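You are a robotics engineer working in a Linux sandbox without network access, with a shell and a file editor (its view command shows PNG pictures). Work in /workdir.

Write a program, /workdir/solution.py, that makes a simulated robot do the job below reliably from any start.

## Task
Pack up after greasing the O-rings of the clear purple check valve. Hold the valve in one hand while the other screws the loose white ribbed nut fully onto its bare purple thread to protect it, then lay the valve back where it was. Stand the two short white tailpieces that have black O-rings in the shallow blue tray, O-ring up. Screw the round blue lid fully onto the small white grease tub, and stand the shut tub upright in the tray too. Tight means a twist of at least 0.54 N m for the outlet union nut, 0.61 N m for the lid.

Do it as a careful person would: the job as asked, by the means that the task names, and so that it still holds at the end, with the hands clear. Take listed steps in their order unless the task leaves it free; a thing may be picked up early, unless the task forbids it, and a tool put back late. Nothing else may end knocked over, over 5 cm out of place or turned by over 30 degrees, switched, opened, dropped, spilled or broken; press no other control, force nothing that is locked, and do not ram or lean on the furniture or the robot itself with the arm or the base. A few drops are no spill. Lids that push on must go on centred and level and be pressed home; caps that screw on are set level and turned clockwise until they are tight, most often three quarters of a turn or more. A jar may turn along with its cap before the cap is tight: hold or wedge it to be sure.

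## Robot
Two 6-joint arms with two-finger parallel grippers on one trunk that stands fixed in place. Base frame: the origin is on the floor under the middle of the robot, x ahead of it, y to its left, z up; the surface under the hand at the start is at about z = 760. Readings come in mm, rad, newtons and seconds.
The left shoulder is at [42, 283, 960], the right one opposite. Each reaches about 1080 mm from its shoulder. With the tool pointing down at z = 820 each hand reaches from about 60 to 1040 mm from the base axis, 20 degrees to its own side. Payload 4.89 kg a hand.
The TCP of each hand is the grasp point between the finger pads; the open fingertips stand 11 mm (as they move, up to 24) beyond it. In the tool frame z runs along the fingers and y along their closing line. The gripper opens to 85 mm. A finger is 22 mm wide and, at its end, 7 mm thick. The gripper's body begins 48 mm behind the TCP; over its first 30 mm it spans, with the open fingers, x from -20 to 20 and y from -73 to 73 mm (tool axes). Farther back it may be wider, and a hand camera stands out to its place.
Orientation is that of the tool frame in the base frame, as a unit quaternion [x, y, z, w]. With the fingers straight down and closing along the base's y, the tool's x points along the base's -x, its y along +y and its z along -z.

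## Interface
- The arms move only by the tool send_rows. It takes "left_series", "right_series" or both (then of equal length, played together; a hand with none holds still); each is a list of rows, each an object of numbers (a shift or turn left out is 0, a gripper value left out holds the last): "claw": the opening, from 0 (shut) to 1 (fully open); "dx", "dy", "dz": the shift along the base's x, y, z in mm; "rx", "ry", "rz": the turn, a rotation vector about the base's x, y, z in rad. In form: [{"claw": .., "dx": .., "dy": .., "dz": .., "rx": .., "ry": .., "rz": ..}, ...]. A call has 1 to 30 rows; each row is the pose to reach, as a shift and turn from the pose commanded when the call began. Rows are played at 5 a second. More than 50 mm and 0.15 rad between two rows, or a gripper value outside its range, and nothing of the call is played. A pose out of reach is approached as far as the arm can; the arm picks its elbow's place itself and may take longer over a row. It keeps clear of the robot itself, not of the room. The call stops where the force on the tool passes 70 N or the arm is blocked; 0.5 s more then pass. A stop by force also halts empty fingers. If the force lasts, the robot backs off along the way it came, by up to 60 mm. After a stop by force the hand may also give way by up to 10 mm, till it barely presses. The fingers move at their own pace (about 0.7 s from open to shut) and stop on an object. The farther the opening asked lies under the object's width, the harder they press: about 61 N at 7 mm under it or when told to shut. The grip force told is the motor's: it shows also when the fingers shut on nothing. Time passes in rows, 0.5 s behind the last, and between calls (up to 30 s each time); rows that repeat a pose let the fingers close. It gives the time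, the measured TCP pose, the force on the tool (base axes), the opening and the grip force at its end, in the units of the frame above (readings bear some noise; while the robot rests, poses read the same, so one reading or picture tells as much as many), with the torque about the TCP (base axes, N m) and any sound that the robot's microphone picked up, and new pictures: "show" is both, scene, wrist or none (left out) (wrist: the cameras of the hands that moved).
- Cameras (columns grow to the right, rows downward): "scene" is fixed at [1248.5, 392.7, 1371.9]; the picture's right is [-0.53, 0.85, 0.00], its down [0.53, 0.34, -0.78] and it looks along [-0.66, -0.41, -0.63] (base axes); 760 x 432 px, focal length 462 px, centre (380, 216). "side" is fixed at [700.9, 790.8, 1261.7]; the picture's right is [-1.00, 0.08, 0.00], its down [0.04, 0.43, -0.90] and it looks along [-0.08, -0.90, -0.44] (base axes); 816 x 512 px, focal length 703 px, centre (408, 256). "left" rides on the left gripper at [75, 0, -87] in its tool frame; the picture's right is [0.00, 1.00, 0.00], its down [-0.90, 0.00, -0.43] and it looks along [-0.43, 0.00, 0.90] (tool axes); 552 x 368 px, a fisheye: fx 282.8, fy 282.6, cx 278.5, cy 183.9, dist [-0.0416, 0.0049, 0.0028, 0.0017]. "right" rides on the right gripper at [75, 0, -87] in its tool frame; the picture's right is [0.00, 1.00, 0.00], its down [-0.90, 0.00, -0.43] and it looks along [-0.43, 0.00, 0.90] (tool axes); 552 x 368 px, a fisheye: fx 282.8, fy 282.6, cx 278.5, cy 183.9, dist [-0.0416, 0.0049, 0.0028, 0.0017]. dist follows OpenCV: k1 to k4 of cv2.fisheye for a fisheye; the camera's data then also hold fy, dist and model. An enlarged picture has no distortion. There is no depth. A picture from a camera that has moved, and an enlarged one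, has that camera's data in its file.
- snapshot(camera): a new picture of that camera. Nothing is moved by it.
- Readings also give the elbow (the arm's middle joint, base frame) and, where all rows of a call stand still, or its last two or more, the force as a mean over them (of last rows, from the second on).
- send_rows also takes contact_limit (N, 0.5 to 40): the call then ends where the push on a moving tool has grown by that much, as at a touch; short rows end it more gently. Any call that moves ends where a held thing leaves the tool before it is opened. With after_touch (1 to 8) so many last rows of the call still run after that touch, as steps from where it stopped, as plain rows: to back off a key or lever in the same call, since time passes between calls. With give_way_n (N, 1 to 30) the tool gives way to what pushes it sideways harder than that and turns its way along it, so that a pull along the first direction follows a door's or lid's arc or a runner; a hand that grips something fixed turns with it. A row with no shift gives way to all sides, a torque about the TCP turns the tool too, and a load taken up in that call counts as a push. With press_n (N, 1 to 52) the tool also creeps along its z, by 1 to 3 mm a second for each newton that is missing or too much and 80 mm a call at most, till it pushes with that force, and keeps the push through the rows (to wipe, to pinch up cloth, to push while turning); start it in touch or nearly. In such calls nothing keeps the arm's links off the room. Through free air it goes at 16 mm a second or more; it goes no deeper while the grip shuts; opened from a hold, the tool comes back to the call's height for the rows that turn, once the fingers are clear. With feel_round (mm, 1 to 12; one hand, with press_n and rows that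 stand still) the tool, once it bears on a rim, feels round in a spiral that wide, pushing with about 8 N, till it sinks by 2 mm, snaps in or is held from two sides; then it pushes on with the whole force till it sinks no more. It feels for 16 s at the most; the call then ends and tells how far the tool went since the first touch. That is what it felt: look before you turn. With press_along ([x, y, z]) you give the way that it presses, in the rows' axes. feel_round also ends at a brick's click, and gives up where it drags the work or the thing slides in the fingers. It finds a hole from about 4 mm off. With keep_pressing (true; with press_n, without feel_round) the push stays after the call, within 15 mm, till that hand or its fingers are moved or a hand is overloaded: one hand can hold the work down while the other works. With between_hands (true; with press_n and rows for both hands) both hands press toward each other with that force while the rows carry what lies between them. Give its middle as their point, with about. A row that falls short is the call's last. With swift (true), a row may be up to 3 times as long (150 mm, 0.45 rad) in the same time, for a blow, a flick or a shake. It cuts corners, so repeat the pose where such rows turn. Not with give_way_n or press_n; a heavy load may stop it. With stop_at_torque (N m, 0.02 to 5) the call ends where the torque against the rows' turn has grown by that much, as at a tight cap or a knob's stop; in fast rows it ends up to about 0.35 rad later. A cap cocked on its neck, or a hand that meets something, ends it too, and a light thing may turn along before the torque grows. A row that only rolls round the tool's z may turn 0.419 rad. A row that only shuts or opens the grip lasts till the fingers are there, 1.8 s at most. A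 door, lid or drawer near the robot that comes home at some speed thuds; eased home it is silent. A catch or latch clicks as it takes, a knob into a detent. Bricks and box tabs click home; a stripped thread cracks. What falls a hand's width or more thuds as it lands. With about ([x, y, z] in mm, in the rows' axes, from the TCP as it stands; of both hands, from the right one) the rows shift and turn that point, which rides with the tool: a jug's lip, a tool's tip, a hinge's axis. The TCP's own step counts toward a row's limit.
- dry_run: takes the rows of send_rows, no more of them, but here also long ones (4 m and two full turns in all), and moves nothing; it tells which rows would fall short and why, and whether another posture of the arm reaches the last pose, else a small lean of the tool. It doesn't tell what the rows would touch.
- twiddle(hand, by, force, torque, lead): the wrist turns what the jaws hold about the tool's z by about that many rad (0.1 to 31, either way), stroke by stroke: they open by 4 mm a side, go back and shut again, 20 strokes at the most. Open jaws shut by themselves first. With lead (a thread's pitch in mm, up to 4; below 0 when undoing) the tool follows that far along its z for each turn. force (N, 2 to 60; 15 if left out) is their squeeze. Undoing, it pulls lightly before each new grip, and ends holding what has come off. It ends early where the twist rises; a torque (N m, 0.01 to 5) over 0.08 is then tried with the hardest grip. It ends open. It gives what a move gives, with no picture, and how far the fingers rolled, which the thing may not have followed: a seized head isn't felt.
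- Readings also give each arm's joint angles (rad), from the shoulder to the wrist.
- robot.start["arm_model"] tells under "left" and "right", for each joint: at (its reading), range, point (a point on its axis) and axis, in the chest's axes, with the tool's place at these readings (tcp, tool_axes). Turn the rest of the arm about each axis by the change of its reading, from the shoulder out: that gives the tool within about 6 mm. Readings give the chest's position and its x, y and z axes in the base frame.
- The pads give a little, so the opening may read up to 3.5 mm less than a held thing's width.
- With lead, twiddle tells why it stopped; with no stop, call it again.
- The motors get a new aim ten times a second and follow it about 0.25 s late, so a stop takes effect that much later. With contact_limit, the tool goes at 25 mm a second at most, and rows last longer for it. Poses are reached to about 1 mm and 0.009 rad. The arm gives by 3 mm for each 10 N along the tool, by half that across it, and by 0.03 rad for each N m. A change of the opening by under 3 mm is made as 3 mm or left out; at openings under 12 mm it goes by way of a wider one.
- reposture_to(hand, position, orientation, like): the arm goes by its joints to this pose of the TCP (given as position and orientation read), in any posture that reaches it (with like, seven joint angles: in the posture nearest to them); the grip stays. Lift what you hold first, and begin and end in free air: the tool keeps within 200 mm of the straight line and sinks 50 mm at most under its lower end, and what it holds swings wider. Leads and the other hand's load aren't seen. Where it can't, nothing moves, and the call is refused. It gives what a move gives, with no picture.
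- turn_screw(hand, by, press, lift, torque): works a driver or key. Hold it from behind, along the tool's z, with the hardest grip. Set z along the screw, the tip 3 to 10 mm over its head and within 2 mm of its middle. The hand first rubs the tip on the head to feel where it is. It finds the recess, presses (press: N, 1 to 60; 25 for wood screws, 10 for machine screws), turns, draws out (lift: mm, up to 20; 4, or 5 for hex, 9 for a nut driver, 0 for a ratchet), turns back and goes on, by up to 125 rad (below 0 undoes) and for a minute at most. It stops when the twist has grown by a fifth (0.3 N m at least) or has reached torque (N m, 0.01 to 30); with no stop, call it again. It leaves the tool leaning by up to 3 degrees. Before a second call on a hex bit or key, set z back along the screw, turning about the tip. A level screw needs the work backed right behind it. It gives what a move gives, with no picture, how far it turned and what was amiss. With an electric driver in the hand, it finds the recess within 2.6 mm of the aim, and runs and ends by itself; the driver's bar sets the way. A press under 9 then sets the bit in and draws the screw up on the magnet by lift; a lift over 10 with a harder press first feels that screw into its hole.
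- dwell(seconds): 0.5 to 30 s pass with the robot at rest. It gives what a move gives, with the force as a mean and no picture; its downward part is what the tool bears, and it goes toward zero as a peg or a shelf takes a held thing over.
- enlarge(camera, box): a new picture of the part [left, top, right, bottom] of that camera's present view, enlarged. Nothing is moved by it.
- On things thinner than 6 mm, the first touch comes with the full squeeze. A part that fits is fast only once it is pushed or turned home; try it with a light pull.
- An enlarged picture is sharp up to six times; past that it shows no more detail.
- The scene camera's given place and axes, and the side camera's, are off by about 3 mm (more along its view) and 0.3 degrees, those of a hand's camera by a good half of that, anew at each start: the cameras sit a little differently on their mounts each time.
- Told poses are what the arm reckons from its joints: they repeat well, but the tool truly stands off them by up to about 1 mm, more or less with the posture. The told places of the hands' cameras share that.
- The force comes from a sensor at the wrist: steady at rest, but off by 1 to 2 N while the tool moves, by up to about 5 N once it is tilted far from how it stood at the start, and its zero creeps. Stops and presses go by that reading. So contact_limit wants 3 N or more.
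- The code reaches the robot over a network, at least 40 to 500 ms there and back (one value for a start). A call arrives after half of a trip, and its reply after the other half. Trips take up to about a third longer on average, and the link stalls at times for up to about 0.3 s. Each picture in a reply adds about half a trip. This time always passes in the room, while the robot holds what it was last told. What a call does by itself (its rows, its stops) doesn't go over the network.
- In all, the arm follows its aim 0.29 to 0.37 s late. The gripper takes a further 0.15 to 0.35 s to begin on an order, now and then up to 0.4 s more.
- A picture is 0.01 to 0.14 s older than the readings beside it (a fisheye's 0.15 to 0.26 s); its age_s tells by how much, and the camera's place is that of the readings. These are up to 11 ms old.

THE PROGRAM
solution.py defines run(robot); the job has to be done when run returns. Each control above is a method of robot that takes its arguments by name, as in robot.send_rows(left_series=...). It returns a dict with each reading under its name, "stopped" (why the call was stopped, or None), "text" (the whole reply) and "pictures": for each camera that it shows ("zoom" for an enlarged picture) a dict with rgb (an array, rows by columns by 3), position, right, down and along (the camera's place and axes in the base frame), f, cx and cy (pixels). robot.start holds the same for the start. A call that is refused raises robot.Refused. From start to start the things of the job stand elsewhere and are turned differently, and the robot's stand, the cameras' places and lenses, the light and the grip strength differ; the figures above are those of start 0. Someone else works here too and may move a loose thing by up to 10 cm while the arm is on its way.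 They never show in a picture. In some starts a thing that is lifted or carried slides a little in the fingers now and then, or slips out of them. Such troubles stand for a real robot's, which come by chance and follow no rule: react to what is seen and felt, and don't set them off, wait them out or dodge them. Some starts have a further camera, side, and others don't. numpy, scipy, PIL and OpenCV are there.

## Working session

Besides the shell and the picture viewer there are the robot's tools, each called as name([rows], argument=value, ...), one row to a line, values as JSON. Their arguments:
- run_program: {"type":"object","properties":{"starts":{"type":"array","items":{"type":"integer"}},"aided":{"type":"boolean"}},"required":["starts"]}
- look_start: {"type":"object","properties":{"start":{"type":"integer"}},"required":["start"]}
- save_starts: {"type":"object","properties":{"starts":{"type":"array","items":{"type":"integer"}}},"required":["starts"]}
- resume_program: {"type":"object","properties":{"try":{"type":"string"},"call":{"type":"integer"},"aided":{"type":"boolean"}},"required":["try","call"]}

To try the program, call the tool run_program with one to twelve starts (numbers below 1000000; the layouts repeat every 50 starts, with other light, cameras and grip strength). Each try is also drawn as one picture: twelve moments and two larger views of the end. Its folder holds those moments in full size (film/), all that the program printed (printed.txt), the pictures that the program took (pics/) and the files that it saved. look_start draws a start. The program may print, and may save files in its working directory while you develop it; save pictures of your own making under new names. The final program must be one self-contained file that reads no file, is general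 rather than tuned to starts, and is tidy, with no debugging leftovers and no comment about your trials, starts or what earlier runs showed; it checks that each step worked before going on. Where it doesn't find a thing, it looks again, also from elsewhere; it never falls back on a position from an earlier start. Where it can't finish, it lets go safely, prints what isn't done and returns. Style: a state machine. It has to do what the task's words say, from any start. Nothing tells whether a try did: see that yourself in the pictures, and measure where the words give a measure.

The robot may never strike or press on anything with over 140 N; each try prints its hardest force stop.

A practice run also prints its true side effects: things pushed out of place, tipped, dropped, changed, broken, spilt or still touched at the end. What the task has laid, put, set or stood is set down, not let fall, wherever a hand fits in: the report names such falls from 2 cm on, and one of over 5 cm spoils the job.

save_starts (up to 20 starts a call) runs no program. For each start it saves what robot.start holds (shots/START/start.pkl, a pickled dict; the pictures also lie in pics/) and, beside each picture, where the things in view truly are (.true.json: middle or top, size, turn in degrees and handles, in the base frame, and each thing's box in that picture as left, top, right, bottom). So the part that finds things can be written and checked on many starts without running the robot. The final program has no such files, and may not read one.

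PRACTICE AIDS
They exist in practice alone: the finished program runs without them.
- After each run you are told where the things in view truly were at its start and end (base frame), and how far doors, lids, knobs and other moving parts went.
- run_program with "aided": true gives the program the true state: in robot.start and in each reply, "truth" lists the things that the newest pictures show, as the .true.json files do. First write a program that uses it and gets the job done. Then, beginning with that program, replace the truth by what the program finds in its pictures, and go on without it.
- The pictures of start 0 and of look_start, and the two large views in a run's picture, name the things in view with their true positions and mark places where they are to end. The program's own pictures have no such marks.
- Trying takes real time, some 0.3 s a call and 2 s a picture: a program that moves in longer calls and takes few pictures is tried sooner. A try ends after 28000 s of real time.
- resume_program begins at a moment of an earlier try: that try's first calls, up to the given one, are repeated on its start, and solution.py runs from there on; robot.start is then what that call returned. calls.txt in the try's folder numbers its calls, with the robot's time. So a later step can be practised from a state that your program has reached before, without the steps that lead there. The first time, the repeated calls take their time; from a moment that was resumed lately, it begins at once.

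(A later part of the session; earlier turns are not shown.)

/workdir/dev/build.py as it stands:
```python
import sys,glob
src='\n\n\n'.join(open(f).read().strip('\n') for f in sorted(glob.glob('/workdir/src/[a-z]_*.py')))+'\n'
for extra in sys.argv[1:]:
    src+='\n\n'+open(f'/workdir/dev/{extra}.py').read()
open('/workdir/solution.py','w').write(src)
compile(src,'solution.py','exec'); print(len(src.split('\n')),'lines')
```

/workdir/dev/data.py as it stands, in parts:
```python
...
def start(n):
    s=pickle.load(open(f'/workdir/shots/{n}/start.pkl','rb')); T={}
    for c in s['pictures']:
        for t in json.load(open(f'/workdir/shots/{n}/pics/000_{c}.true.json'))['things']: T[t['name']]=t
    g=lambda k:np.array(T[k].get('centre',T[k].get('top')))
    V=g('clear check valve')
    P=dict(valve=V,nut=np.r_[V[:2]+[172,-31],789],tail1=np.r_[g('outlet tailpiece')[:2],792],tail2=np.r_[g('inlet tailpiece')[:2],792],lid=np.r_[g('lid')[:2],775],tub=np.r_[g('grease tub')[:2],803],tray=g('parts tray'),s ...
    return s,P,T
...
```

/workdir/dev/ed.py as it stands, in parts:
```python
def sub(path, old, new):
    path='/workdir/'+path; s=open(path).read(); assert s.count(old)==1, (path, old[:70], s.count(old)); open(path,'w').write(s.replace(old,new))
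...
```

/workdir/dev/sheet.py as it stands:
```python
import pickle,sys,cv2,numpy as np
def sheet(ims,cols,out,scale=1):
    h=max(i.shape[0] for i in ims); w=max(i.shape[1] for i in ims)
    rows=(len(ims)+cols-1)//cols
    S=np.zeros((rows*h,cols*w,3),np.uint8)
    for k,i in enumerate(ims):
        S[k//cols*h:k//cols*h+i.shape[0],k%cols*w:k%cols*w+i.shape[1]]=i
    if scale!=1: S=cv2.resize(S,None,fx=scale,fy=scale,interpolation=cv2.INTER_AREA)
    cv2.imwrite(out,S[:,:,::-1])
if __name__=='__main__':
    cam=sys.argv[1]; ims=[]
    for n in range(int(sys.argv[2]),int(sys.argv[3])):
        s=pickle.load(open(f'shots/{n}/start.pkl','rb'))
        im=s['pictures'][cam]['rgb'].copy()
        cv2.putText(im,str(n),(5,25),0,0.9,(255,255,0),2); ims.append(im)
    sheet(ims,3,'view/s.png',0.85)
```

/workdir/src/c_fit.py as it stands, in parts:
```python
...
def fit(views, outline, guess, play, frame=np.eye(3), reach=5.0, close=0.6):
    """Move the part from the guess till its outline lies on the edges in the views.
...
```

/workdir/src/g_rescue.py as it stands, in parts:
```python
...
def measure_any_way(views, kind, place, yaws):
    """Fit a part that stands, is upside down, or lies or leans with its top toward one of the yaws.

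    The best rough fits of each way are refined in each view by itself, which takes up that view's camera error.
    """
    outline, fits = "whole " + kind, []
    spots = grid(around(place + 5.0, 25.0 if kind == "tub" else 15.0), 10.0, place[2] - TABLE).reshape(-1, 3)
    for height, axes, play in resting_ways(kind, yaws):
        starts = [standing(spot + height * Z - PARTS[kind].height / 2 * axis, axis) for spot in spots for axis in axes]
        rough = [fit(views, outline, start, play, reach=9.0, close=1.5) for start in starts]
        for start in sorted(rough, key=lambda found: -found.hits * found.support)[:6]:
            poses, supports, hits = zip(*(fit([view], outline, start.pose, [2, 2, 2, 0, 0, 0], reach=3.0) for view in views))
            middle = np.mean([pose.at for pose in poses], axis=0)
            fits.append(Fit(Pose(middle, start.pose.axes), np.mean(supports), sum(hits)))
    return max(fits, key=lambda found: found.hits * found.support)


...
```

```bash
cd /workdir; python - <<'E'
import sys; sys.path.insert(0,'dev')
from ed import sub
sub('src/g_rescue.py', """            poses, supports, hits = zip(*(fit([view], outline, start.pose, [2, 2, 2, 0, 0, 0], reach=3.0) for view in views))
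""", """            refined = [fit([view], outline, start.pose, [2, 2, 2, 0, 0, 0], reach=3.0) for view in views]
            poses, supports, hits = zip(*refined)
""")
E
awk 'length>120{print FILENAME": "FNR": "length}' src/*.py
cp -r src src_032
python dev/build.py hook inject; python dev/names.py; cat dev/inject.py | head -150
```

```text
2235 lines
undefined []
unused []
self attrs unknown {'at'}
long lines []
# ======== dev fault injection: scenario = start // 50
import os, re as _re
_START = int(_re.search(r'start(\d+)', os.getcwd())[1]) if _re.search(r'start(\d+)', os.getcwd()) else 0
_K = _START // 50 % 40
def _true(names):
    return [(n, _c(t).tolist(), t.get('tilt')) for n, t in _S['truth'].items() if n in names]
def _slip(hand):
    log('INJECT slip', hand.load.name, _r(hand.held.at), _r(hand.held.z, 2))
    hand.send([{'claw': 1.0}] * 2); hand.link.call('dwell', seconds=1.5); hand.send([{'claw': 0.0}] * 2)
def _drop(job, thing, lean, height, where=(640.0, -170.0)):
    bench = job.bench
    hand = min(bench.hands, key=lambda h: apart(h.base, thing.pose.at))
    bench.take(hand, thing, np.radians(45) if bench.plan_grasp(hand, thing, np.radians(45))[0] < 20 else np.radians(34))
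    spot = bench.free_spot(hand, np.array([*where, TABLE])); out = bearing(spot - hand.base)
    hand.move(raised(hand.pose, TABLE + 200))
    hand.move(Pose(spot + 240 * Z, aim(out, 0.3)))
    hand.move(Pose(spot + max(height, 200) * Z, aim(out, np.radians(lean))))
    hand.move(Pose(spot + height * Z, aim(out, np.radians(lean))))
    load, hand.load = hand.load, None
    log('INJECT drop', load.name)
    hand.send([{'claw': 1.0}] * 2); hand.link.call('dwell', seconds=1.5)
    load.lose(hand.pose.at)
    hand.move(hand.pose.shifted(80 * Z))
def _loop(job, state, stop):
    for _ in range(16):
        try:
            state = state()
        except Mishap as m:
            print(state.__name__, m); state = job.recover
        if state is None or stop(state): break
    print('ended in', state and state.__name__)
def _topple(job):
    bench = job.bench
    job.survey()
    kind, lean, height = {1: ('tail', 45, 60), 2: ('tail', 88, 200), 3: ('nut', 45, 60), 4: ('nut', 88, 200), 5: ('lid', 88, 200),
                          6: ('lid', 55, 110), 7: ('tub', 45, 62), 8: ('tub', 88, 200), 9: ('tail', 0, 0),
                          20: ('lid', 88, 200), 21: ('tail', 88, 200)}[_K]
    thing = {'tail': bench.tailpieces[0], 'nut': bench.nut, 'lid': bench.lid, 'tub': bench.tub}[kind]
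    if kind == 'tub':
        job.take_lid(); job.start_lid(); job.lid_tight = True; job.put_down()
    if _K == 9:
        hand = bench.hands[0]; bench.take(hand, thing, 0.3)
        rim = min(bench.tray.pose.place([[70, 0, 0], [-70, 0, 0], [0, 45, 0], [0, -45, 0]]), key=lambda p: apart(p, hand.base))
        bench.travel(hand, bench.plan_put(hand, rim + 40 * Z))
        try: _slip(hand)
        except Mishap: pass
    else:
        _drop(job, thing, lean, height)
    _loop(job, job.recover, lambda s: s.__name__ in ('take_valve', 'give_up'))
    print(_true(_NAMES[thing.kind]))
def _on(cls, name, nth, action, when=lambda self, *a: True, after=False):
    f = getattr(cls, name); seen = [0]
    @functools.wraps(f)
    def g(self, *a, **k):
        r = f(self, *a, **k) if after else None
        if when(self, *a):
            seen[0] += 1
            if nth is None or seen[0] == nth: action(self, *a)
        return r if after else f(self, *a, **k)
    setattr(cls, name, g)
def _fail(*a):
    log('INJECT mishap'); raise Mishap('injected')
_rng = np.random.default_rng(_START); _moved = set()
def _shift(bench, thing):
    if thing.name in _moved: return
    _moved.add(thing.name); d = _rng.uniform(40, 100) * heading(_rng.uniform(0, 6.28))
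    if thing is bench.tray:
        for t in [t for t in bench.things if bench.stowed(t)]: t.pose = t.pose.shifted(d)
    thing.pose = thing.pose.shifted(d); log('INJECT moved', thing.name, _r(d))
def _end(job):
    raise SystemExit
if _K == 10:    # valve slips while it is pitched
    def _half(b, left, right, wish):
        left.move(raised(left.pose, TABLE + 170), Pose(level([640, -30, 0], 200), aim(-0.2, 0.8))); _slip(left)
    _on(Bench, 'holding_pose', 1, _half)
if _K == 11: _on(Job, 'take_nut', 1, lambda job: _slip(job.bench.hands[0]))
if _K == 12:
    _on(Bench, 'take', None, lambda b, hand, thing, *a: _shift(b, thing))
    _on(Joint, 'set_cap', None, lambda j: j.body is j.bench.tub and _shift(j.bench, j.body))
    _on(Job, 'stow', 2, lambda job: _shift(job.bench, job.bench.tray))
if _K == 13: _on(Bench, '__init__', None, lambda b, r: setattr(b, 'cameras', ['scene']), after=True)
if _K == 14: _on(Joint, 'find_neck', 1, lambda j: _slip(j.hand), after=True)
if _K == 15:
    _on(Joint, 'turn', 3, _fail, lambda j, *a: j.cap is j.bench.nut)
    _on(Joint, 'tighten', 1, _fail, lambda j, *a: j.cap is j.bench.lid)
if _K == 16:
    def _quit(j, *a):
        global MISHAP_LIMIT
        MISHAP_LIMIT = 0; _fail()
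    _on(Joint, 'turn', 3, _quit)
if _K == 17: _on(Joint, 'turn', 3, lambda j, *a: _slip(j.holder))
if _K == 18: _on(Job, 'lay_valve', 1, lambda job: _slip(job.bench.hands[0]))
if _K == 19: _on(Job, 'screw_lid', 1, lambda job: _slip(job.joint.holder))
def _second(hand, *a):
    return hand.load is not None and hand.load.name == ('nut' if _K == 30 else 'lid')
def _slip_up(hand):
    log('INJECT slip, then up'); hand.send([{'claw': 1.0}] * 2); hand.link.call('dwell', seconds=1.5)
    hand.send([{'dz': 20.0}, {'dz': 40.0}]); hand.send([{'claw': 0.0}] * 2)
if _K in (30, 31): _on(Hand, 'torque', 1, _slip_up if _K == 30 else _slip, _second)
if _K in (32, 33):
    def _offset(hand):
        if hand.load and not hand.load.fitted and hand.load.name not in _moved:
            _moved.add(hand.load.name); log('INJECT grip offset'); hand.grip = hand.grip.shifted(Z * (-9 if _K == 32 else 10))
    _on(Hand, 'torque', None, _offset)
if _K == 34:
    _ot = Joint.on_thread.fget; _cnt = [0]
    def _blind(j):
        if j.cap is j.bench.lid and _cnt[0] < 2:
            _cnt[0] += 1; return False
        return _ot(j)
    Joint.on_thread = property(_blind)
if _K == 35:   # the nut is believed to be on, but stands on the table
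    def _off(j):
        j.bench.put_aside(j.hand); j.cap.fitted = True; _fail()
    _on(Joint, 'set_cap', 1, _off)
if _K == 36:   # the first take has the valve's ends mixed up
    _m1 = measure; _mix = [3]
    def measure(view, kind, guess):
        f = _m1(view, kind, guess)
        if kind == 'valve' and _mix[0] and not _S.get('picked'):
            return f._replace(pose=standing(f.pose.at + 16 * f.pose.z, -f.pose.z))
        return f
    _on(Job, 'take_nut', 1, lambda job: _S.update(picked=True))
if _K == 37:   # the lid in the hand is believed to be the shut tub
    def _wrong(j):
        j.cap.fitted, j.body.kind = True, 'tub'; j.hand.move(j.hand.pose.shifted(80 * Z))
        j.hand.hold(j.body, j.hand.held.shifted(-LID_SEAT * j.hand.held.z)); _S['job'].joint = None; _fail()
    _on(Joint, 'set_cap', 1, _wrong, lambda j: j.cap is j.bench.lid)
if _K == 38:   # the lid on the table is believed to be the shut tub
    def _wrong2(job):
        b = job.bench; b.lid.fitted, b.tub.kind, b.tub.pose = True, 'tub', b.lid.pose; _fail()
    _on(Job, 'take_lid', 1, _wrong2)
if _K == 39:   # the lid slips out beside the neck's middle
    def _askew(hand):
        hand.move(hand.pose.shifted(_rng.uniform(6, 16) * heading(_rng.uniform(0, 6.28)))); _slip(hand)
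    _on(Hand, 'torque', 1, _askew, _second)
if _K in (20, 21):   # a mishap while a toppled part is in the fingers
    _on(Bench, 'set_down', 1, _fail, lambda b, hand, *a: angle(hand.held.z, -hand.pose.z) > 0.6)
_jobrun = Job.run
def _injected(job):
    _S["job"] = job
    if 1 <= _K <= 9 or _K in (20, 21): return _topple(job)
    _jobrun(job)
Job.run = _injected
```

run_program(starts=[1556,1505,263,170,1962,3110,3113,3116,3123,3135], aided=true)

```text
start 1556: the program ran to its end; ended at 825 s after 333 calls; force stops 0; side effects: none; picture: runs/032_start1556/film.png
truly, at the start (base frame, mm): clear check valve middle [762.0, -54.0, 791.0], turned 111.0 degrees; outlet tailpiece middle [891.0, -184.0, 776.0], turned 45.0 degrees; parts tray top [1032.0, 46.0, 764.0], turned -17.0 degrees; inlet tailpiece middle [778.0, 99.0, 776.0], turned 45.0 degrees; grease tub middle [483.0, -19.0, 781.0], turned 116.0 degrees; lid middle [658.0, 120.0, 767.0], turned 45.0 degrees; desk sign back leaf middle [827.0, 212.0, 807.0], turned to 0.0 degrees (shut -20.0, open 0.0); inlet o-ring middle [778.0, 99.0, 791.0], turned 45.0 degrees; red desk sign middle [837.0, 194.0, 807.0], turned 29.0 degrees; inlet union nut middle [704.0, -76.0, 791.0], turned -69.0 degrees; outlet o-ring middle [891.0, -184.0, 791.0], turned 45.0 degrees
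truly, at the end (base frame, mm): clear check valve middle [762.0, -56.0, 791.0], turned 111.0 degrees; outlet tailpiece middle [988.0, 94.0, 780.0], turned 46.0 degrees; parts tray top [1032.0, 46.0, 764.0], turned -17.0 degrees; inlet tailpiece middle [976.0, 34.0, 780.0], turned -56.0 degrees; grease tub middle [499.0, -15.0, 781.0], turned 72.0 degrees; lid middle [536.0, -2.0, 788.0], turned -95.0 degrees; inlet union nut middle [705.0, -78.0, 791.0], turned -69.0 degrees; desk sign back leaf middle [827.0, 212.0, 807.0], turned to 0.0 degrees (shut -20.0, open 0.0)
truly, parts that move: desk sign back leaf turns from -20 (shut) to 0 (open) degrees: 0 at the start, 0 to 0 on the way, 0 at the end; valve flap turns from 0 (shut) to 50 (open) degrees: -0 at the start, -0 to -0 on the way, -0 at the end; tester bleed button slides from 0 (shut) to 4 (open) mm: -0 at the start, -0 to -0 on the way, -0 at the end; tester pump plunger slides from 0 (shut) to 25 (open) mm: -0 at the start, -0 to -0 on the way, -0 at the end; white ball valve handle turns from 90 (shut) to 0 (open) degrees: 0 at the start, 0 to 0 on the way, 0 at the end
the nut is tight at 0.92 N m
take_lid: the lid slipped out of the left hand
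not found: lid
not done: screw the lid tight; stand the tub in the tray
END t 825.2 calls 333 cpu 147.5

start 1505: the program ran to its end; ended at 578 s after 255 calls; force stops 0; side effects: none; picture: runs/032_start1505/film.png
truly, at the start (base frame, mm): clear check valve middle [691.0, -54.0, 791.0], turned 111.0 degrees; outlet tailpiece middle [820.0, -184.0, 776.0], turned 45.0 degrees; parts tray top [965.0, 58.0, 764.0], turned 161.0 degrees; inlet tailpiece middle [707.0, 99.0, 776.0], turned 45.0 degrees; grease tub middle [339.0, 3.0, 781.0], turned -48.0 degrees; inlet union nut middle [634.0, -76.0, 791.0], turned -69.0 degrees; outlet o-ring middle [820.0, -184.0, 791.0], turned 45.0 degrees; lid middle [587.0, 120.0, 767.0], turned 45.0 degrees; desk sign back leaf middle [756.0, 212.0, 807.0], turned to 0.0 degrees (shut -20.0, open 0.0); red desk sign middle [766.0, 194.0, 807.0], turned 29.0 degrees; inlet o-ring middle [707.0, 99.0, 791.0], turned 45.0 degrees; outlet union nut middle [863.0, -85.0, 774.0], turned 45.0 degrees
truly, at the end (base frame, mm): clear check valve middle [691.0, -49.0, 791.0], turned 111.0 degrees; outlet tailpiece middle [925.0, 104.0, 780.0], turned 75.0 degrees; parts tray top [965.0, 59.0, 764.0], turned 161.0 degrees; inlet tailpiece middle [930.0, 43.0, 780.0], turned -95.0 degrees; grease tub middle [998.0, 62.0, 785.0], turned -135.0 degrees; desk sign back leaf middle [756.0, 212.0, 807.0], turned to 0.0 degrees (shut -20.0, open 0.0); inlet union nut middle [634.0, -71.0, 792.0], turned -69.0 degrees; red desk sign middle [766.0, 194.0, 807.0], turned 29.0 degrees
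truly, parts that move: desk sign back leaf turns from -20 (shut) to 0 (open) degrees: 0 at the start, 0 to 0 on the way, 0 at the end; gauge needle turns from 0 (shut) to 240 (open) degrees: -0 at the start, -0 to -0 on the way, -0 at the end; valve flap turns from 0 (shut) to 50 (open) degrees: -0 at the start, -0 to -0 on the way, -0 at the end
take_nut: the nut slipped out of the right hand
the nut is tight at 0.83 N m
the lid is tight at 0.93 N m
done: the valve is capped and back; the tailpieces and the shut tub stand in the tray
END t 577.5 calls 255 cpu 29.1

start 263: the program ran to its end; ended at 487 s after 167 calls; force stops 0; side effects: grease/cap on the floor; picture: runs/032_start263/film.png
truly, at the start (base frame, mm): clear check valve middle [655.0, -89.0, 791.0], turned 111.0 degrees; outlet tailpiece middle [785.0, -219.0, 776.0], turned 45.0 degrees; parts tray top [893.0, 34.0, 764.0], turned 112.0 degrees; inlet tailpiece middle [672.0, 63.0, 776.0], turned 45.0 degrees; grease tub middle [387.0, -17.0, 781.0], turned -107.0 degrees; desk sign back leaf middle [721.0, 177.0, 807.0], turned to 0.0 degrees (shut -20.0, open 0.0); lid middle [552.0, 85.0, 767.0], turned 45.0 degrees; inlet o-ring middle [672.0, 63.0, 791.0], turned 45.0 degrees; red desk sign middle [731.0, 159.0, 807.0], turned 29.0 degrees; inlet union nut middle [598.0, -111.0, 791.0], turned -69.0 degrees; outlet o-ring middle [785.0, -219.0, 791.0], turned 45.0 degrees; blue parts tray middle [893.0, 34.0, 770.0], turned 112.0 degrees; outlet union nut middle [827.0, -120.0, 774.0], turned 45.0 degrees; long pipe stub middle [856.0, 361.0, 777.0], turned -134.0 degrees; wooden dowel middle [919.0, 247.0, 764.0], turned 51.0 degrees
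truly, at the end (base frame, mm): clear check valve middle [655.0, -89.0, 791.0], turned 111.0 degrees; outlet tailpiece middle [785.0, -219.0, 776.0], turned 45.0 degrees; parts tray top [893.0, 34.0, 764.0], turned 112.0 degrees; inlet tailpiece middle [672.0, 63.0, 776.0], turned 45.0 degrees; grease tub middle [387.0, -17.0, 781.0], turned -107.0 degrees; outlet o-ring middle [785.0, -219.0, 791.0], turned 45.0 degrees; outlet union nut middle [827.0, -120.0, 774.0], turned 45.0 degrees; blue parts tray middle [893.0, 34.0, 770.0], turned 112.0 degrees; desk sign back leaf middle [721.0, 177.0, 807.0], turned to 0.0 degrees (shut -20.0, open 0.0); red desk sign middle [731.0, 159.0, 807.0], turned 29.0 degrees; inlet o-ring middle [672.0, 63.0, 791.0], turned 45.0 degrees; gauge needle middle [856.0, 487.0, 876.0], turned to -0.0 degrees (shut 0.0, open 240.0)
truly, parts that move: desk sign back leaf turns from -20 (shut) to 0 (open) degrees: 0 at the start, 0 to 0 on the way, 0 at the end; tester bleed button slides from 0 (shut) to 4 (open) mm: -0 at the start, -0 to -0 on the way, -0 at the end; gauge needle turns from 0 (shut) to 240 (open) degrees: -0 at the start, -0 to -0 on the way, -0 at the end; white ball valve handle turns from 90 (shut) to 0 (open) degrees: 0 at the start, 0 to 0 on the way, 0 at the end; tester pump plunger slides from 0 (shut) to 25 (open) mm: -0 at the start, -0 to -0 on the way, -0 at the end
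not found: lid
ended in give_up
[('lid', [528.0, -36.0, 968.0], 133)]
END t 485.9 calls 167 cpu 96.4

start 170: the program ran to its end; ended at 233 s after 86 calls; force stops 0; side effects: none; picture: runs/032_start170/film.png
truly, at the start (base frame, mm): clear check valve middle [726.0, -89.0, 791.0], turned 111.0 degrees; outlet tailpiece middle [856.0, -219.0, 776.0], turned 45.0 degrees; parts tray top [984.0, 14.0, 764.0], turned 53.0 degrees; inlet tailpiece middle [742.0, 63.0, 776.0], turned 45.0 degrees; grease tub middle [650.0, 5.0, 781.0], turned 52.0 degrees; lid middle [622.0, 85.0, 767.0], turned 45.0 degrees; desk sign back leaf middle [792.0, 177.0, 807.0], turned to 0.0 degrees (shut -20.0, open 0.0); red desk sign middle [802.0, 159.0, 807.0], turned 29.0 degrees; inlet o-ring middle [742.0, 63.0, 791.0], turned 45.0 degrees; inlet union nut middle [669.0, -111.0, 791.0], turned -69.0 degrees; long pipe stub middle [927.0, 361.0, 777.0], turned -134.0 degrees; outlet o-ring middle [856.0, -219.0, 791.0], turned 45.0 degrees
truly, at the end (base frame, mm): clear check valve middle [726.0, -89.0, 791.0], turned 111.0 degrees; outlet tailpiece middle [856.0, -219.0, 776.0], turned 45.0 degrees; parts tray top [984.0, 14.0, 764.0], turned 53.0 degrees; inlet tailpiece middle [742.0, 63.0, 776.0], turned 45.0 degrees; grease tub middle [650.0, 5.0, 781.0], turned 52.0 degrees; outlet union nut middle [541.0, -128.0, 774.0], turned -14.0 degrees; inlet union nut middle [669.0, -111.0, 791.0], turned -69.0 degrees; lid middle [622.0, 85.0, 767.0], turned 45.0 degrees; inlet o-ring middle [742.0, 63.0, 791.0], turned 45.0 degrees; outlet o-ring middle [856.0, -219.0, 791.0], turned 45.0 degrees; red desk sign middle [802.0, 159.0,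 807.0], turned 29.0 degrees; desk sign back leaf middle [792.0, 177.0, 807.0], turned to 0.0 degrees (shut -20.0, open 0.0)
truly, parts that move: desk sign back leaf turns from -20 (shut) to 0 (open) degrees: 0 at the start, 0 to 0 on the way, 0 at the end
ended in take_valve
[('outlet union nut', [541.0, -128.0, 774.0], 0)]
END t 232.3 calls 86 cpu 31.8

start 1962: the program ran to its end; ended at 768 s after 330 calls; force stops 0; side effects: none; picture: runs/032_start1962/film.png
truly, at the start (base frame, mm): clear check valve middle [762.0, -54.0, 791.0], turned 111.0 degrees; outlet tailpiece middle [891.0, -184.0, 776.0], turned 45.0 degrees; parts tray top [988.0, 68.0, 764.0], turned -41.0 degrees; inlet tailpiece middle [778.0, 99.0, 776.0], turned 45.0 degrees; grease tub middle [508.0, -79.0, 781.0], turned 18.0 degrees; inlet union nut middle [704.0, -76.0, 791.0], turned -69.0 degrees; lid middle [658.0, 120.0, 767.0], turned 45.0 degrees; inlet o-ring middle [778.0, 99.0, 791.0], turned 45.0 degrees; outlet o-ring middle [891.0, -184.0, 791.0], turned 45.0 degrees; desk sign back leaf middle [827.0, 212.0, 807.0], turned to 0.0 degrees (shut -20.0, open 0.0); red desk sign middle [837.0, 194.0, 807.0], turned 29.0 degrees
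truly, at the end (base frame, mm): clear check valve middle [761.0, -56.0, 791.0], turned 111.0 degrees; outlet tailpiece middle [981.0, 109.0, 780.0], turned 115.0 degrees; parts tray top [988.0, 68.0, 764.0], turned -41.0 degrees; inlet tailpiece middle [929.0, 82.0, 780.0], turned -76.0 degrees; grease tub middle [999.0, 40.0, 785.0], turned -84.0 degrees; inlet union nut middle [704.0, -78.0, 791.0], turned -69.0 degrees; desk sign back leaf middle [827.0, 212.0, 807.0], turned to 0.0 degrees (shut -20.0, open 0.0)
truly, parts that move: desk sign back leaf turns from -20 (shut) to 0 (open) degrees: 0 at the start, 0 to 0 on the way, 0 at the end; valve flap turns from 0 (shut) to 50 (open) degrees: -0 at the start, -0 to -0 on the way, -0 at the end; tester bleed button slides from 0 (shut) to 4 (open) mm: -0 at the start, -0 to -0 on the way, -0 at the end; white ball valve handle turns from 90 (shut) to 0 (open) degrees: 0 at the start, 0 to 0 on the way, 0 at the end
the nut is tight at 0.89 N m
take_lid: the lid slipped out of the left hand
the lid is tight at 0.90 N m
done: the valve is capped and back; the tailpieces and the shut tub stand in the tray
END t 767.5 calls 330 cpu 61.9

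start 3110: the program ran to its end; ended at 437 s after 232 calls; force stops 0; side effects: none; picture: runs/032_start3110/film.png
truly, at the start (base frame, mm): clear check valve middle [691.0, -54.0, 791.0], turned 111.0 degrees; outlet tailpiece middle [820.0, -184.0, 776.0], turned 45.0 degrees; parts tray top [936.0, 29.0, 764.0], turned 115.0 degrees; inlet tailpiece middle [707.0, 99.0, 776.0], turned 45.0 degrees; grease tub middle [398.0, 16.0, 781.0], turned -39.0 degrees; desk sign back leaf middle [756.0, 212.0, 807.0], turned to 0.0 degrees (shut -20.0, open 0.0); red desk sign middle [766.0, 194.0, 807.0], turned 29.0 degrees; inlet o-ring middle [707.0, 99.0, 791.0], turned 45.0 degrees; lid middle [587.0, 120.0, 767.0], turned 45.0 degrees; long pipe stub middle [892.0, 396.0, 777.0], turned -134.0 degrees; inlet union nut middle [634.0, -76.0, 791.0], turned -69.0 degrees; outlet o-ring middle [820.0, -184.0, 791.0], turned 45.0 degrees; wooden dowel middle [955.0, 283.0, 764.0], turned 51.0 degrees; blue parts tray middle [936.0, 29.0, 770.0], turned 115.0 degrees; tester bleed button middle [967.0, 532.0, 840.0], slid to -0.0 (shut 0.0, open 4.0); outlet union nut middle [863.0, -85.0, 774.0], turned 45.0 degrees
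truly, at the end (base frame, mm): clear check valve middle [692.0, -53.0, 791.0], turned 111.0 degrees; outlet tailpiece middle [951.0, 57.0, 780.0], turned 75.0 degrees; parts tray top [936.0, 29.0, 764.0], turned 115.0 degrees; inlet tailpiece middle [890.0, 65.0, 780.0], turned 55.0 degrees; grease tub middle [939.0, -14.0, 785.0], turned -151.0 degrees; desk sign back leaf middle [756.0, 212.0, 807.0], turned to 0.0 degrees (shut -20.0, open 0.0); inlet union nut middle [635.0, -75.0, 792.0], turned -69.0 degrees; red desk sign middle [766.0, 194.0, 807.0], turned 29.0 degrees
truly, parts that move: desk sign back leaf turns from -20 (shut) to 0 (open) degrees: 0 at the start, 0 to 0 on the way, 0 at the end; tester bleed button slides from 0 (shut) to 4 (open) mm: -0 at the start, -0 to -0 on the way, -0 at the end; gauge needle turns from 0 (shut) to 240 (open) degrees: -0 at the start, -0 to -0 on the way, -0 at the end; valve flap turns from 0 (shut) to 50 (open) degrees: -0 at the start, -0 to -0 on the way, -0 at the end
the nut is tight at 0.89 N m
the lid is tight at 0.92 N m
done: the valve is capped and back; the tailpieces and the shut tub stand in the tray
END t 436.9 calls 232 cpu 26.4

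start 3113: the program ran to its end; ended at 442 s after 227 calls; force stops 0; side effects: none; picture: runs/032_start3113/film.png
truly, at the start (base frame, mm): clear check valve middle [655.0, -89.0, 791.0], turned 111.0 degrees; outlet tailpiece middle [785.0, -219.0, 776.0], turned 45.0 degrees; parts tray top [893.0, 34.0, 764.0], turned 112.0 degrees; inlet tailpiece middle [672.0, 63.0, 776.0], turned 45.0 degrees; grease tub middle [387.0, -17.0, 781.0], turned -107.0 degrees; desk sign back leaf middle [721.0, 177.0, 807.0], turned to 0.0 degrees (shut -20.0, open 0.0); red desk sign middle [731.0, 159.0, 807.0], turned 29.0 degrees; inlet o-ring middle [672.0, 63.0, 791.0], turned 45.0 degrees; lid middle [552.0, 85.0, 767.0], turned 45.0 degrees; inlet union nut middle [598.0, -111.0, 791.0], turned -69.0 degrees; outlet o-ring middle [785.0, -219.0, 791.0], turned 45.0 degrees; long pipe stub middle [856.0, 361.0, 777.0], turned -134.0 degrees; gauge needle middle [856.0, 487.0, 876.0], turned to -0.0 degrees (shut 0.0, open 240.0); wooden dowel middle [919.0, 247.0, 764.0], turned 51.0 degrees; outlet union nut middle [827.0, -120.0, 774.0], turned 45.0 degrees; blue parts tray middle [893.0, 34.0, 770.0], turned 112.0 degrees
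truly, at the end (base frame, mm): clear check valve middle [656.0, -92.0, 791.0], turned 111.0 degrees; outlet tailpiece middle [888.0, -22.0, 780.0], turned 15.0 degrees; parts tray top [893.0, 34.0, 764.0], turned 112.0 degrees; inlet tailpiece middle [923.0, 31.0, 780.0], turned 25.0 degrees; grease tub middle [863.0, 66.0, 785.0], turned 144.0 degrees; inlet union nut middle [599.0, -114.0, 791.0], turned -69.0 degrees; desk sign back leaf middle [721.0, 177.0, 807.0], turned to 0.0 degrees (shut -20.0, open 0.0); red desk sign middle [731.0, 159.0, 807.0], turned 29.0 degrees; outlet union nut middle [713.0, -70.0, 792.0], turned 111.0 degrees; gauge needle middle [856.0, 487.0, 876.0], turned to -0.0 degrees (shut 0.0, open 240.0)
truly, parts that move: desk sign back leaf turns from -20 (shut) to 0 (open) degrees: 0 at the start, 0 to 0 on the way, 0 at the end; gauge needle turns from 0 (shut) to 240 (open) degrees: -0 at the start, -0 to -0 on the way, -0 at the end; valve flap turns from 0 (shut) to 50 (open) degrees: -0 at the start, -0 to -0 on the way, -0 at the end
the nut is tight at 0.86 N m
the lid is tight at 0.90 N m
done: the valve is capped and back; the tailpieces and the shut tub stand in the tray
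END t 442.0 calls 227 cpu 25.6

start 3116: the program ran to its end; ended at 472 s after 237 calls; force stops 0; side effects: none; picture: runs/032_start3116/film.png
truly, at the start (base frame, mm): clear check valve middle [655.0, -89.0, 791.0], turned 111.0 degrees; outlet tailpiece middle [785.0, -219.0, 776.0], turned 45.0 degrees; parts tray top [910.0, 8.0, 764.0], turned 141.0 degrees; inlet tailpiece middle [672.0, 63.0, 776.0], turned 45.0 degrees; grease tub middle [392.0, 77.0, 781.0], turned 6.0 degrees; desk sign back leaf middle [721.0, 177.0, 807.0], turned to 0.0 degrees (shut -20.0, open 0.0); red desk sign middle [731.0, 159.0, 807.0], turned 29.0 degrees; long pipe stub middle [856.0, 361.0, 777.0], turned -134.0 degrees; inlet o-ring middle [672.0, 63.0, 791.0], turned 45.0 degrees; inlet union nut middle [598.0, -111.0, 791.0], turned -69.0 degrees; wooden dowel middle [919.0, 247.0, 764.0], turned 51.0 degrees; lid middle [552.0, 85.0, 767.0], turned 45.0 degrees; outlet o-ring middle [785.0, -219.0, 791.0], turned 45.0 degrees; tester bleed button middle [932.0, 496.0, 840.0], slid to -0.0 (shut 0.0, open 4.0); leak tester middle [911.0, 504.0, 835.0], turned 45.0 degrees; tester pump plunger middle [933.0, 563.0, 881.0], slid to -0.0 (shut 0.0, open 25.0)
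truly, at the end (base frame, mm): clear check valve middle [657.0, -88.0, 791.0], turned 111.0 degrees; outlet tailpiece middle [934.0, -47.0, 780.0], turned 15.0 degrees; parts tray top [910.0, 8.0, 764.0], turned 141.0 degrees; inlet tailpiece middle [853.0, 19.0, 780.0], turned 15.0 degrees; grease tub middle [922.0, 21.0, 785.0], turned -91.0 degrees; inlet union nut middle [600.0, -109.0, 792.0], turned -69.0 degrees; desk sign back leaf middle [721.0, 177.0, 807.0], turned to 0.0 degrees (shut -20.0, open 0.0); red desk sign middle [731.0, 159.0, 807.0], turned 29.0 degrees; outlet union nut middle [714.0, -66.0, 791.0], turned 111.0 degrees; gauge needle middle [856.0, 487.0, 876.0], turned to -0.0 degrees (shut 0.0, open 240.0)
truly, parts that move: desk sign back leaf turns from -20 (shut) to 0 (open) degrees: 0 at the start, 0 to 0 on the way, 0 at the end; tester bleed button slides from 0 (shut) to 4 (open) mm: -0 at the start, -0 to -0 on the way, -0 at the end; tester pump plunger slides from 0 (shut) to 25 (open) mm: -0 at the start, -0 to -0 on the way, -0 at the end; gauge needle turns from 0 (shut) to 240 (open) degrees: -0 at the start, -0 to -0 on the way, -0 at the end; valve flap turns from 0 (shut) to 50 (open) degrees: -0 at the start, -0 to -0 on the way, -0 at the end
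the nut is tight at 0.89 N m
the lid is tight at 0.94 N m
done: the valve is capped and back; the tailpieces and the shut tub stand in the tray
END t 471.4 calls 237 cpu 26.7

start 3123: the program ran to its end; ended at 495 s after 235 calls; force stops 0; side effects: none; picture: runs/032_start3123/film.png
truly, at the start (base frame, mm): clear check valve middle [691.0, -54.0, 791.0], turned 111.0 degrees; outlet tailpiece middle [820.0, -184.0, 776.0], turned 45.0 degrees; parts tray top [938.0, 65.0, 764.0], turned 161.0 degrees; inlet tailpiece middle [707.0, 99.0, 776.0], turned 45.0 degrees; grease tub middle [433.0, 14.0, 781.0], turned -47.0 degrees; desk sign back leaf middle [756.0, 212.0, 807.0], turned to 0.0 degrees (shut -20.0, open 0.0); red desk sign middle [766.0, 194.0, 807.0], turned 29.0 degrees; inlet o-ring middle [707.0, 99.0, 791.0], turned 45.0 degrees; lid middle [587.0, 120.0, 767.0], turned 45.0 degrees; long pipe stub middle [892.0, 396.0, 777.0], turned -134.0 degrees; inlet union nut middle [634.0, -76.0, 791.0], turned -69.0 degrees; gauge needle middle [892.0, 523.0, 876.0], turned to -0.0 degrees (shut 0.0, open 240.0); outlet o-ring middle [820.0, -184.0, 791.0], turned 45.0 degrees; wooden dowel middle [955.0, 283.0, 764.0], turned 51.0 degrees; blue parts tray middle [938.0, 65.0, 770.0], turned 161.0 degrees
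truly, at the end (base frame, mm): clear check valve middle [694.0, -57.0, 791.0], turned 111.0 degrees; outlet tailpiece middle [879.0, 57.0, 780.0], turned 86.0 degrees; parts tray top [938.0, 65.0, 764.0], turned 161.0 degrees; inlet tailpiece middle [921.0, 100.0, 780.0], turned 44.0 degrees; grease tub middle [966.0, 43.0, 785.0], turned -148.0 degrees; desk sign back leaf middle [756.0, 212.0, 807.0], turned to 0.0 degrees (shut -20.0, open 0.0); inlet union nut middle [637.0, -79.0, 791.0], turned -69.0 degrees; red desk sign middle [766.0, 194.0, 807.0], turned 29.0 degrees
truly, parts that move: desk sign back leaf turns from -20 (shut) to 0 (open) degrees: 0 at the start, 0 to 0 on the way, 0 at the end; gauge needle turns from 0 (shut) to 240 (open) degrees: -0 at the start, -0 to -0 on the way, -0 at the end; valve flap turns from 0 (shut) to 50 (open) degrees: -0 at the start, -0 to -0 on the way, -0 at the end
the nut is tight at 0.88 N m
the lid is tight at 0.96 N m
done: the valve is capped and back; the tailpieces and the shut tub stand in the tray
END t 494.8 calls 235 cpu 25.6

start 3135: the program ran to its end; ended at 483 s after 239 calls; force stops 0; side effects: none; picture: runs/032_start3135/film.png
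truly, at the start (base frame, mm): clear check valve middle [691.0, -54.0, 791.0], turned 111.0 degrees; outlet tailpiece middle [820.0, -184.0, 776.0], turned 45.0 degrees; parts tray top [919.0, 59.0, 764.0], turned -44.0 degrees; inlet tailpiece middle [707.0, 99.0, 776.0], turned 45.0 degrees; grease tub middle [424.0, 68.0, 781.0], turned 40.0 degrees; inlet union nut middle [634.0, -76.0, 791.0], turned -69.0 degrees; desk sign back leaf middle [756.0, 212.0, 807.0], turned to 0.0 degrees (shut -20.0, open 0.0); red desk sign middle [766.0, 194.0, 807.0], turned 29.0 degrees; outlet o-ring middle [820.0, -184.0, 791.0], turned 45.0 degrees; long pipe stub middle [892.0, 396.0, 777.0], turned -134.0 degrees; inlet o-ring middle [707.0, 99.0, 791.0], turned 45.0 degrees; lid middle [587.0, 120.0, 767.0], turned 45.0 degrees; outlet union nut middle [863.0, -85.0, 774.0], turned 45.0 degrees; tester bleed button middle [967.0, 532.0, 840.0], slid to -0.0 (shut 0.0, open 4.0); leak tester middle [946.0, 539.0, 835.0], turned 45.0 degrees; wooden dowel middle [955.0, 283.0, 764.0], turned 51.0 degrees
truly, at the end (base frame, mm): clear check valve middle [689.0, -50.0, 791.0], turned 111.0 degrees; outlet tailpiece middle [921.0, 94.0, 780.0], turned 166.0 degrees; parts tray top [919.0, 59.0, 764.0], turned -44.0 degrees; inlet tailpiece middle [863.0, 76.0, 780.0], turned 75.0 degrees; grease tub middle [937.0, 23.0, 785.0], turned -63.0 degrees; desk sign back leaf middle [756.0, 212.0, 807.0], turned to 0.0 degrees (shut -20.0, open 0.0); inlet union nut middle [632.0, -72.0, 792.0], turned -69.0 degrees; red desk sign middle [766.0, 194.0, 807.0], turned 29.0 degrees
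truly, parts that move: desk sign back leaf turns from -20 (shut) to 0 (open) degrees: 0 at the start, 0 to 0 on the way, 0 at the end; tester bleed button slides from 0 (shut) to 4 (open) mm: -0 at the start, -0 to -0 on the way, -0 at the end; gauge needle turns from 0 (shut) to 240 (open) degrees: -0 at the start, -0 to -0 on the way, -0 at the end; valve flap turns from 0 (shut) to 50 (open) degrees: -0 at the start, -0 to -0 on the way, -0 at the end
the nut is tight at 1.00 N m
the lid is tight at 0.92 N m
done: the valve is capped and back; the tailpieces and the shut tub stand in the tray
END t 482.5 calls 239 cpu 27.8
```

```bash
cd /workdir/dev; grep -n -i "inject\|mishap\|examine\|any_way\|survey\|catch" ../runs/032_start1556/log.txt | head -50; ls ../runs/032_start1556/pics | tail -60 | tr '\n' ' '; cat pics.py | head -30
```

```text
1:== survey  #0
21: - survey [''] #14
22:     SURVEY valve valve [780.4, -45.7, 790.5] [-0.9, -0.44, 0.0] TRUE [762.0, -54.0, 791.0] yaw 111.0 tilt 90
23:     SURVEY nut nut [934.0, -84.0, 760.0] [0.0, 0.0, 1.0] TRUE [933.0, -85.0, 774.0] yaw 45.0 tilt 0
24:     SURVEY first tailpiece tailpiece [776.0, 96.0, 760.0] [0.0, 0.0, 1.0] TRUE [778.0, 99.0, 776.0] yaw 45.0 tilt 0
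25:     SURVEY second tailpiece tailpiece [890.0, -182.0, 760.0] [0.0, 0.0, 1.0] TRUE [891.0, -184.0, 776.0] yaw 45.0 tilt 0
26:     SURVEY lid lid [656.0, 118.0, 760.0] [0.0, 0.0, 1.0] TRUE [658.0, 120.0, 767.0] yaw 45.0 tilt 0
27:     SURVEY tub open tub [480.0, -20.0, 760.0] [0.0, 0.0, 1.0] TRUE [483.0, -19.0, 781.0] yaw 116.0 tilt 0
28:     SURVEY tray tray [1034.8, 52.7, 760.0] [0.0, 0.0, 1.0] TRUE [1032.0, 46.0, 764.0] yaw -17.0 tilt None
382:INJECT slip lid [484.7, -19.2, 811.0] [-0.0, 0.0, 1.0]
401:== survey  #186
419: - survey [''] #199
420: - examine ['lid', ''] #199
430: - examine ['lid', ''] #205
441:     SURVEY valve capped valve [762.9, -58.3, 790.5] [0.93, 0.37, -0.0] TRUE [762.0, -56.0, 791.0] yaw 111.0 tilt 90
442:     SURVEY first tailpiece tailpiece [978.4, 32.9, 764.0] [0.0, 0.0, 1.0] TRUE [976.0, 34.0, 780.0] yaw -56.0 tilt 0
443:     SURVEY second tailpiece tailpiece [991.3, 94.1, 764.0] [0.0, 0.0, 1.0] TRUE [988.0, 94.0, 780.0] yaw 46.0 tilt 0
444:     SURVEY lid lid None None None
445:     SURVEY tub open tub [483.9, -19.3, 760.0] [0.0, 0.0, 1.0] TRUE [499.0, -15.0, 781.0] yaw 72.0 tilt 0
446:     SURVEY tray tray [1035.8, 45.6, 760.0] [0.0, 0.0, 1.0] TRUE [1032.0, 46.0, 764.0] yaw -17.0 tilt None
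465: - survey [''] #225
466: - examine ['lid', ''] #225
476: - examine ['lid', ''] #231
487: - examine ['lid', ''] #238
498: - examine ['lid', ''] #245
509:     SURVEY valve capped valve [762.9, -58.3, 790.5] [0.93, 0.37, -0.0] TRUE [762.0, -56.0, 791.0] yaw 111.0 tilt 90
510:     SURVEY first tailpiece tailpiece [978.4, 32.9, 764.0] [0.0, 0.0, 1.0] TRUE [976.0, 34.0, 780.0] yaw -56.0 tilt 0
511:     SURVEY second tailpiece tailpiece [991.3, 94.1, 764.0] [0.0, 0.0, 1.0] TRUE [988.0, 94.0, 780.0] yaw 46.0 tilt 0
512:     SURVEY lid lid None None None
513:     SURVEY tub open tub [483.9, -19.3, 760.0] [0.0, 0.0, 1.0] TRUE [499.0, -15.0, 781.0] yaw 72.0 tilt 0
514:     SURVEY tray tray [1035.8, 45.6, 760.0] [0.0, 0.0, 1.0] TRUE [1032.0, 46.0, 764.0] yaw -17.0 tilt None
533: - survey [''] #265
534: - examine ['lid', ''] #265
544: - examine ['lid', ''] #271
555: - examine ['lid', ''] #278
566: - examine ['lid', ''] #285
577:     SURVEY valve capped valve [762.9, -58.3, 790.5] [0.93, 0.37, -0.0] TRUE [762.0, -56.0, 791.0] yaw 111.0 tilt 90
578:     SURVEY first tailpiece tailpiece [978.4, 32.9, 764.0] [0.0, 0.0, 1.0] TRUE [976.0, 34.0, 780.0] yaw -56.0 tilt 0
579:     SURVEY second tailpiece tailpiece [991.3, 94.1, 764.0] [0.0, 0.0, 1.0] TRUE [988.0, 94.0, 780.0] yaw 46.0 tilt 0
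580:     SURVEY lid lid None None None
581:     SURVEY tub open tub [483.9, -19.3, 760.0] [0.0, 0.0, 1.0] TRUE [499.0, -15.0, 781.0] yaw 72.0 tilt 0
582:     SURVEY tray tray [1035.8, 45.6, 760.0] [0.0, 0.0, 1.0] TRUE [1032.0, 46.0, 764.0] yaw -17.0 tilt None
601: - survey [''] #305
602: - examine ['lid', ''] #305
612: - examine ['lid', ''] #311
623: - examine ['lid', ''] #318
634: - examine ['lid', ''] #325
645:     SURVEY valve capped valve [762.9, -58.3, 790.5] [0.93, 0.37, -0.0] TRUE [762.0, -56.0, 791.0] yaw 111.0 tilt 90
646:     SURVEY first tailpiece tailpiece [978.4, 32.9, 764.0] [0.0, 0.0, 1.0] TRUE [976.0, 34.0, 780.0] yaw -56.0 tilt 0
647:     SURVEY second tailpiece tailpiece [991.3, 94.1, 764.0] [0.0, 0.0, 1.0] TRUE [988.0, 94.0, 780.0] yaw 46.0 tilt 0
308_zoom.json 308_zoom.png 310_zoom.json 310_zoom.png 313_zoom.json 313_zoom.png 316_zoom.json 316_zoom.png 318_zoom.json 318_zoom.png 320_zoom.json 320_zoom.png 324_zoom.json 324_zoom.png 326_zoom.json 326_zoom.png 328_zoom.json 328_zoom.png 331_zoom.json 331_zoom.png 333_zoom.json 333_zoom.png 335_zoom.json 335_zoom.png 338_scene.json 338_scene.png 339_side.json 339_side.png 341_left.json 341_left.png 343_left.json 343_left.png 346_right.json 346_right.png 348_right.json 348_right.png 351_zoom.json 351_zoom.png 353_zoom.json 353_zoom.png 355_zoom.json 355_zoom.png 359_zoom.json 359_zoom.png 361_zoom.json 361_zoom.png 363_zoom.json 363_zoom.png 366_zoom.json 366_zoom.png 368_zoom.json 368_zoom.png 370_zoom.json 370_zoom.png 374_zoom.json 374_zoom.png 376_zoom.json 376_zoom.png 378_zoom.json 378_zoom.png import sys,glob,cv2
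sys.path.insert(0,'/workdir/dev')
from sheet import sheet
d=glob.glob(f'/workdir/runs/{sys.argv[1]}*')[0]; cols=int(sys.argv[2]); H=int(sys.argv[3]); ims=[]
for pat in sys.argv[4:]:
    for f in sorted(glob.glob(f'{d}/{pat}.png')) or sorted(glob.glob(f'{d}/pics/{pat}.png')):
        im=cv2.imread(f)[:,:,::-1]; im=cv2.resize(im,None,fx=H/im.shape[0],fy=H/im.shape[0],interpolation=cv2.INTER_AREA).copy()
        cv2.putText(im,f.split('/')[-1][:-4],(4,16),0,0.5,(255,255,0),1); ims.append(im)
sheet(ims,cols,'/workdir/view/a.png'); print(len(ims))
```

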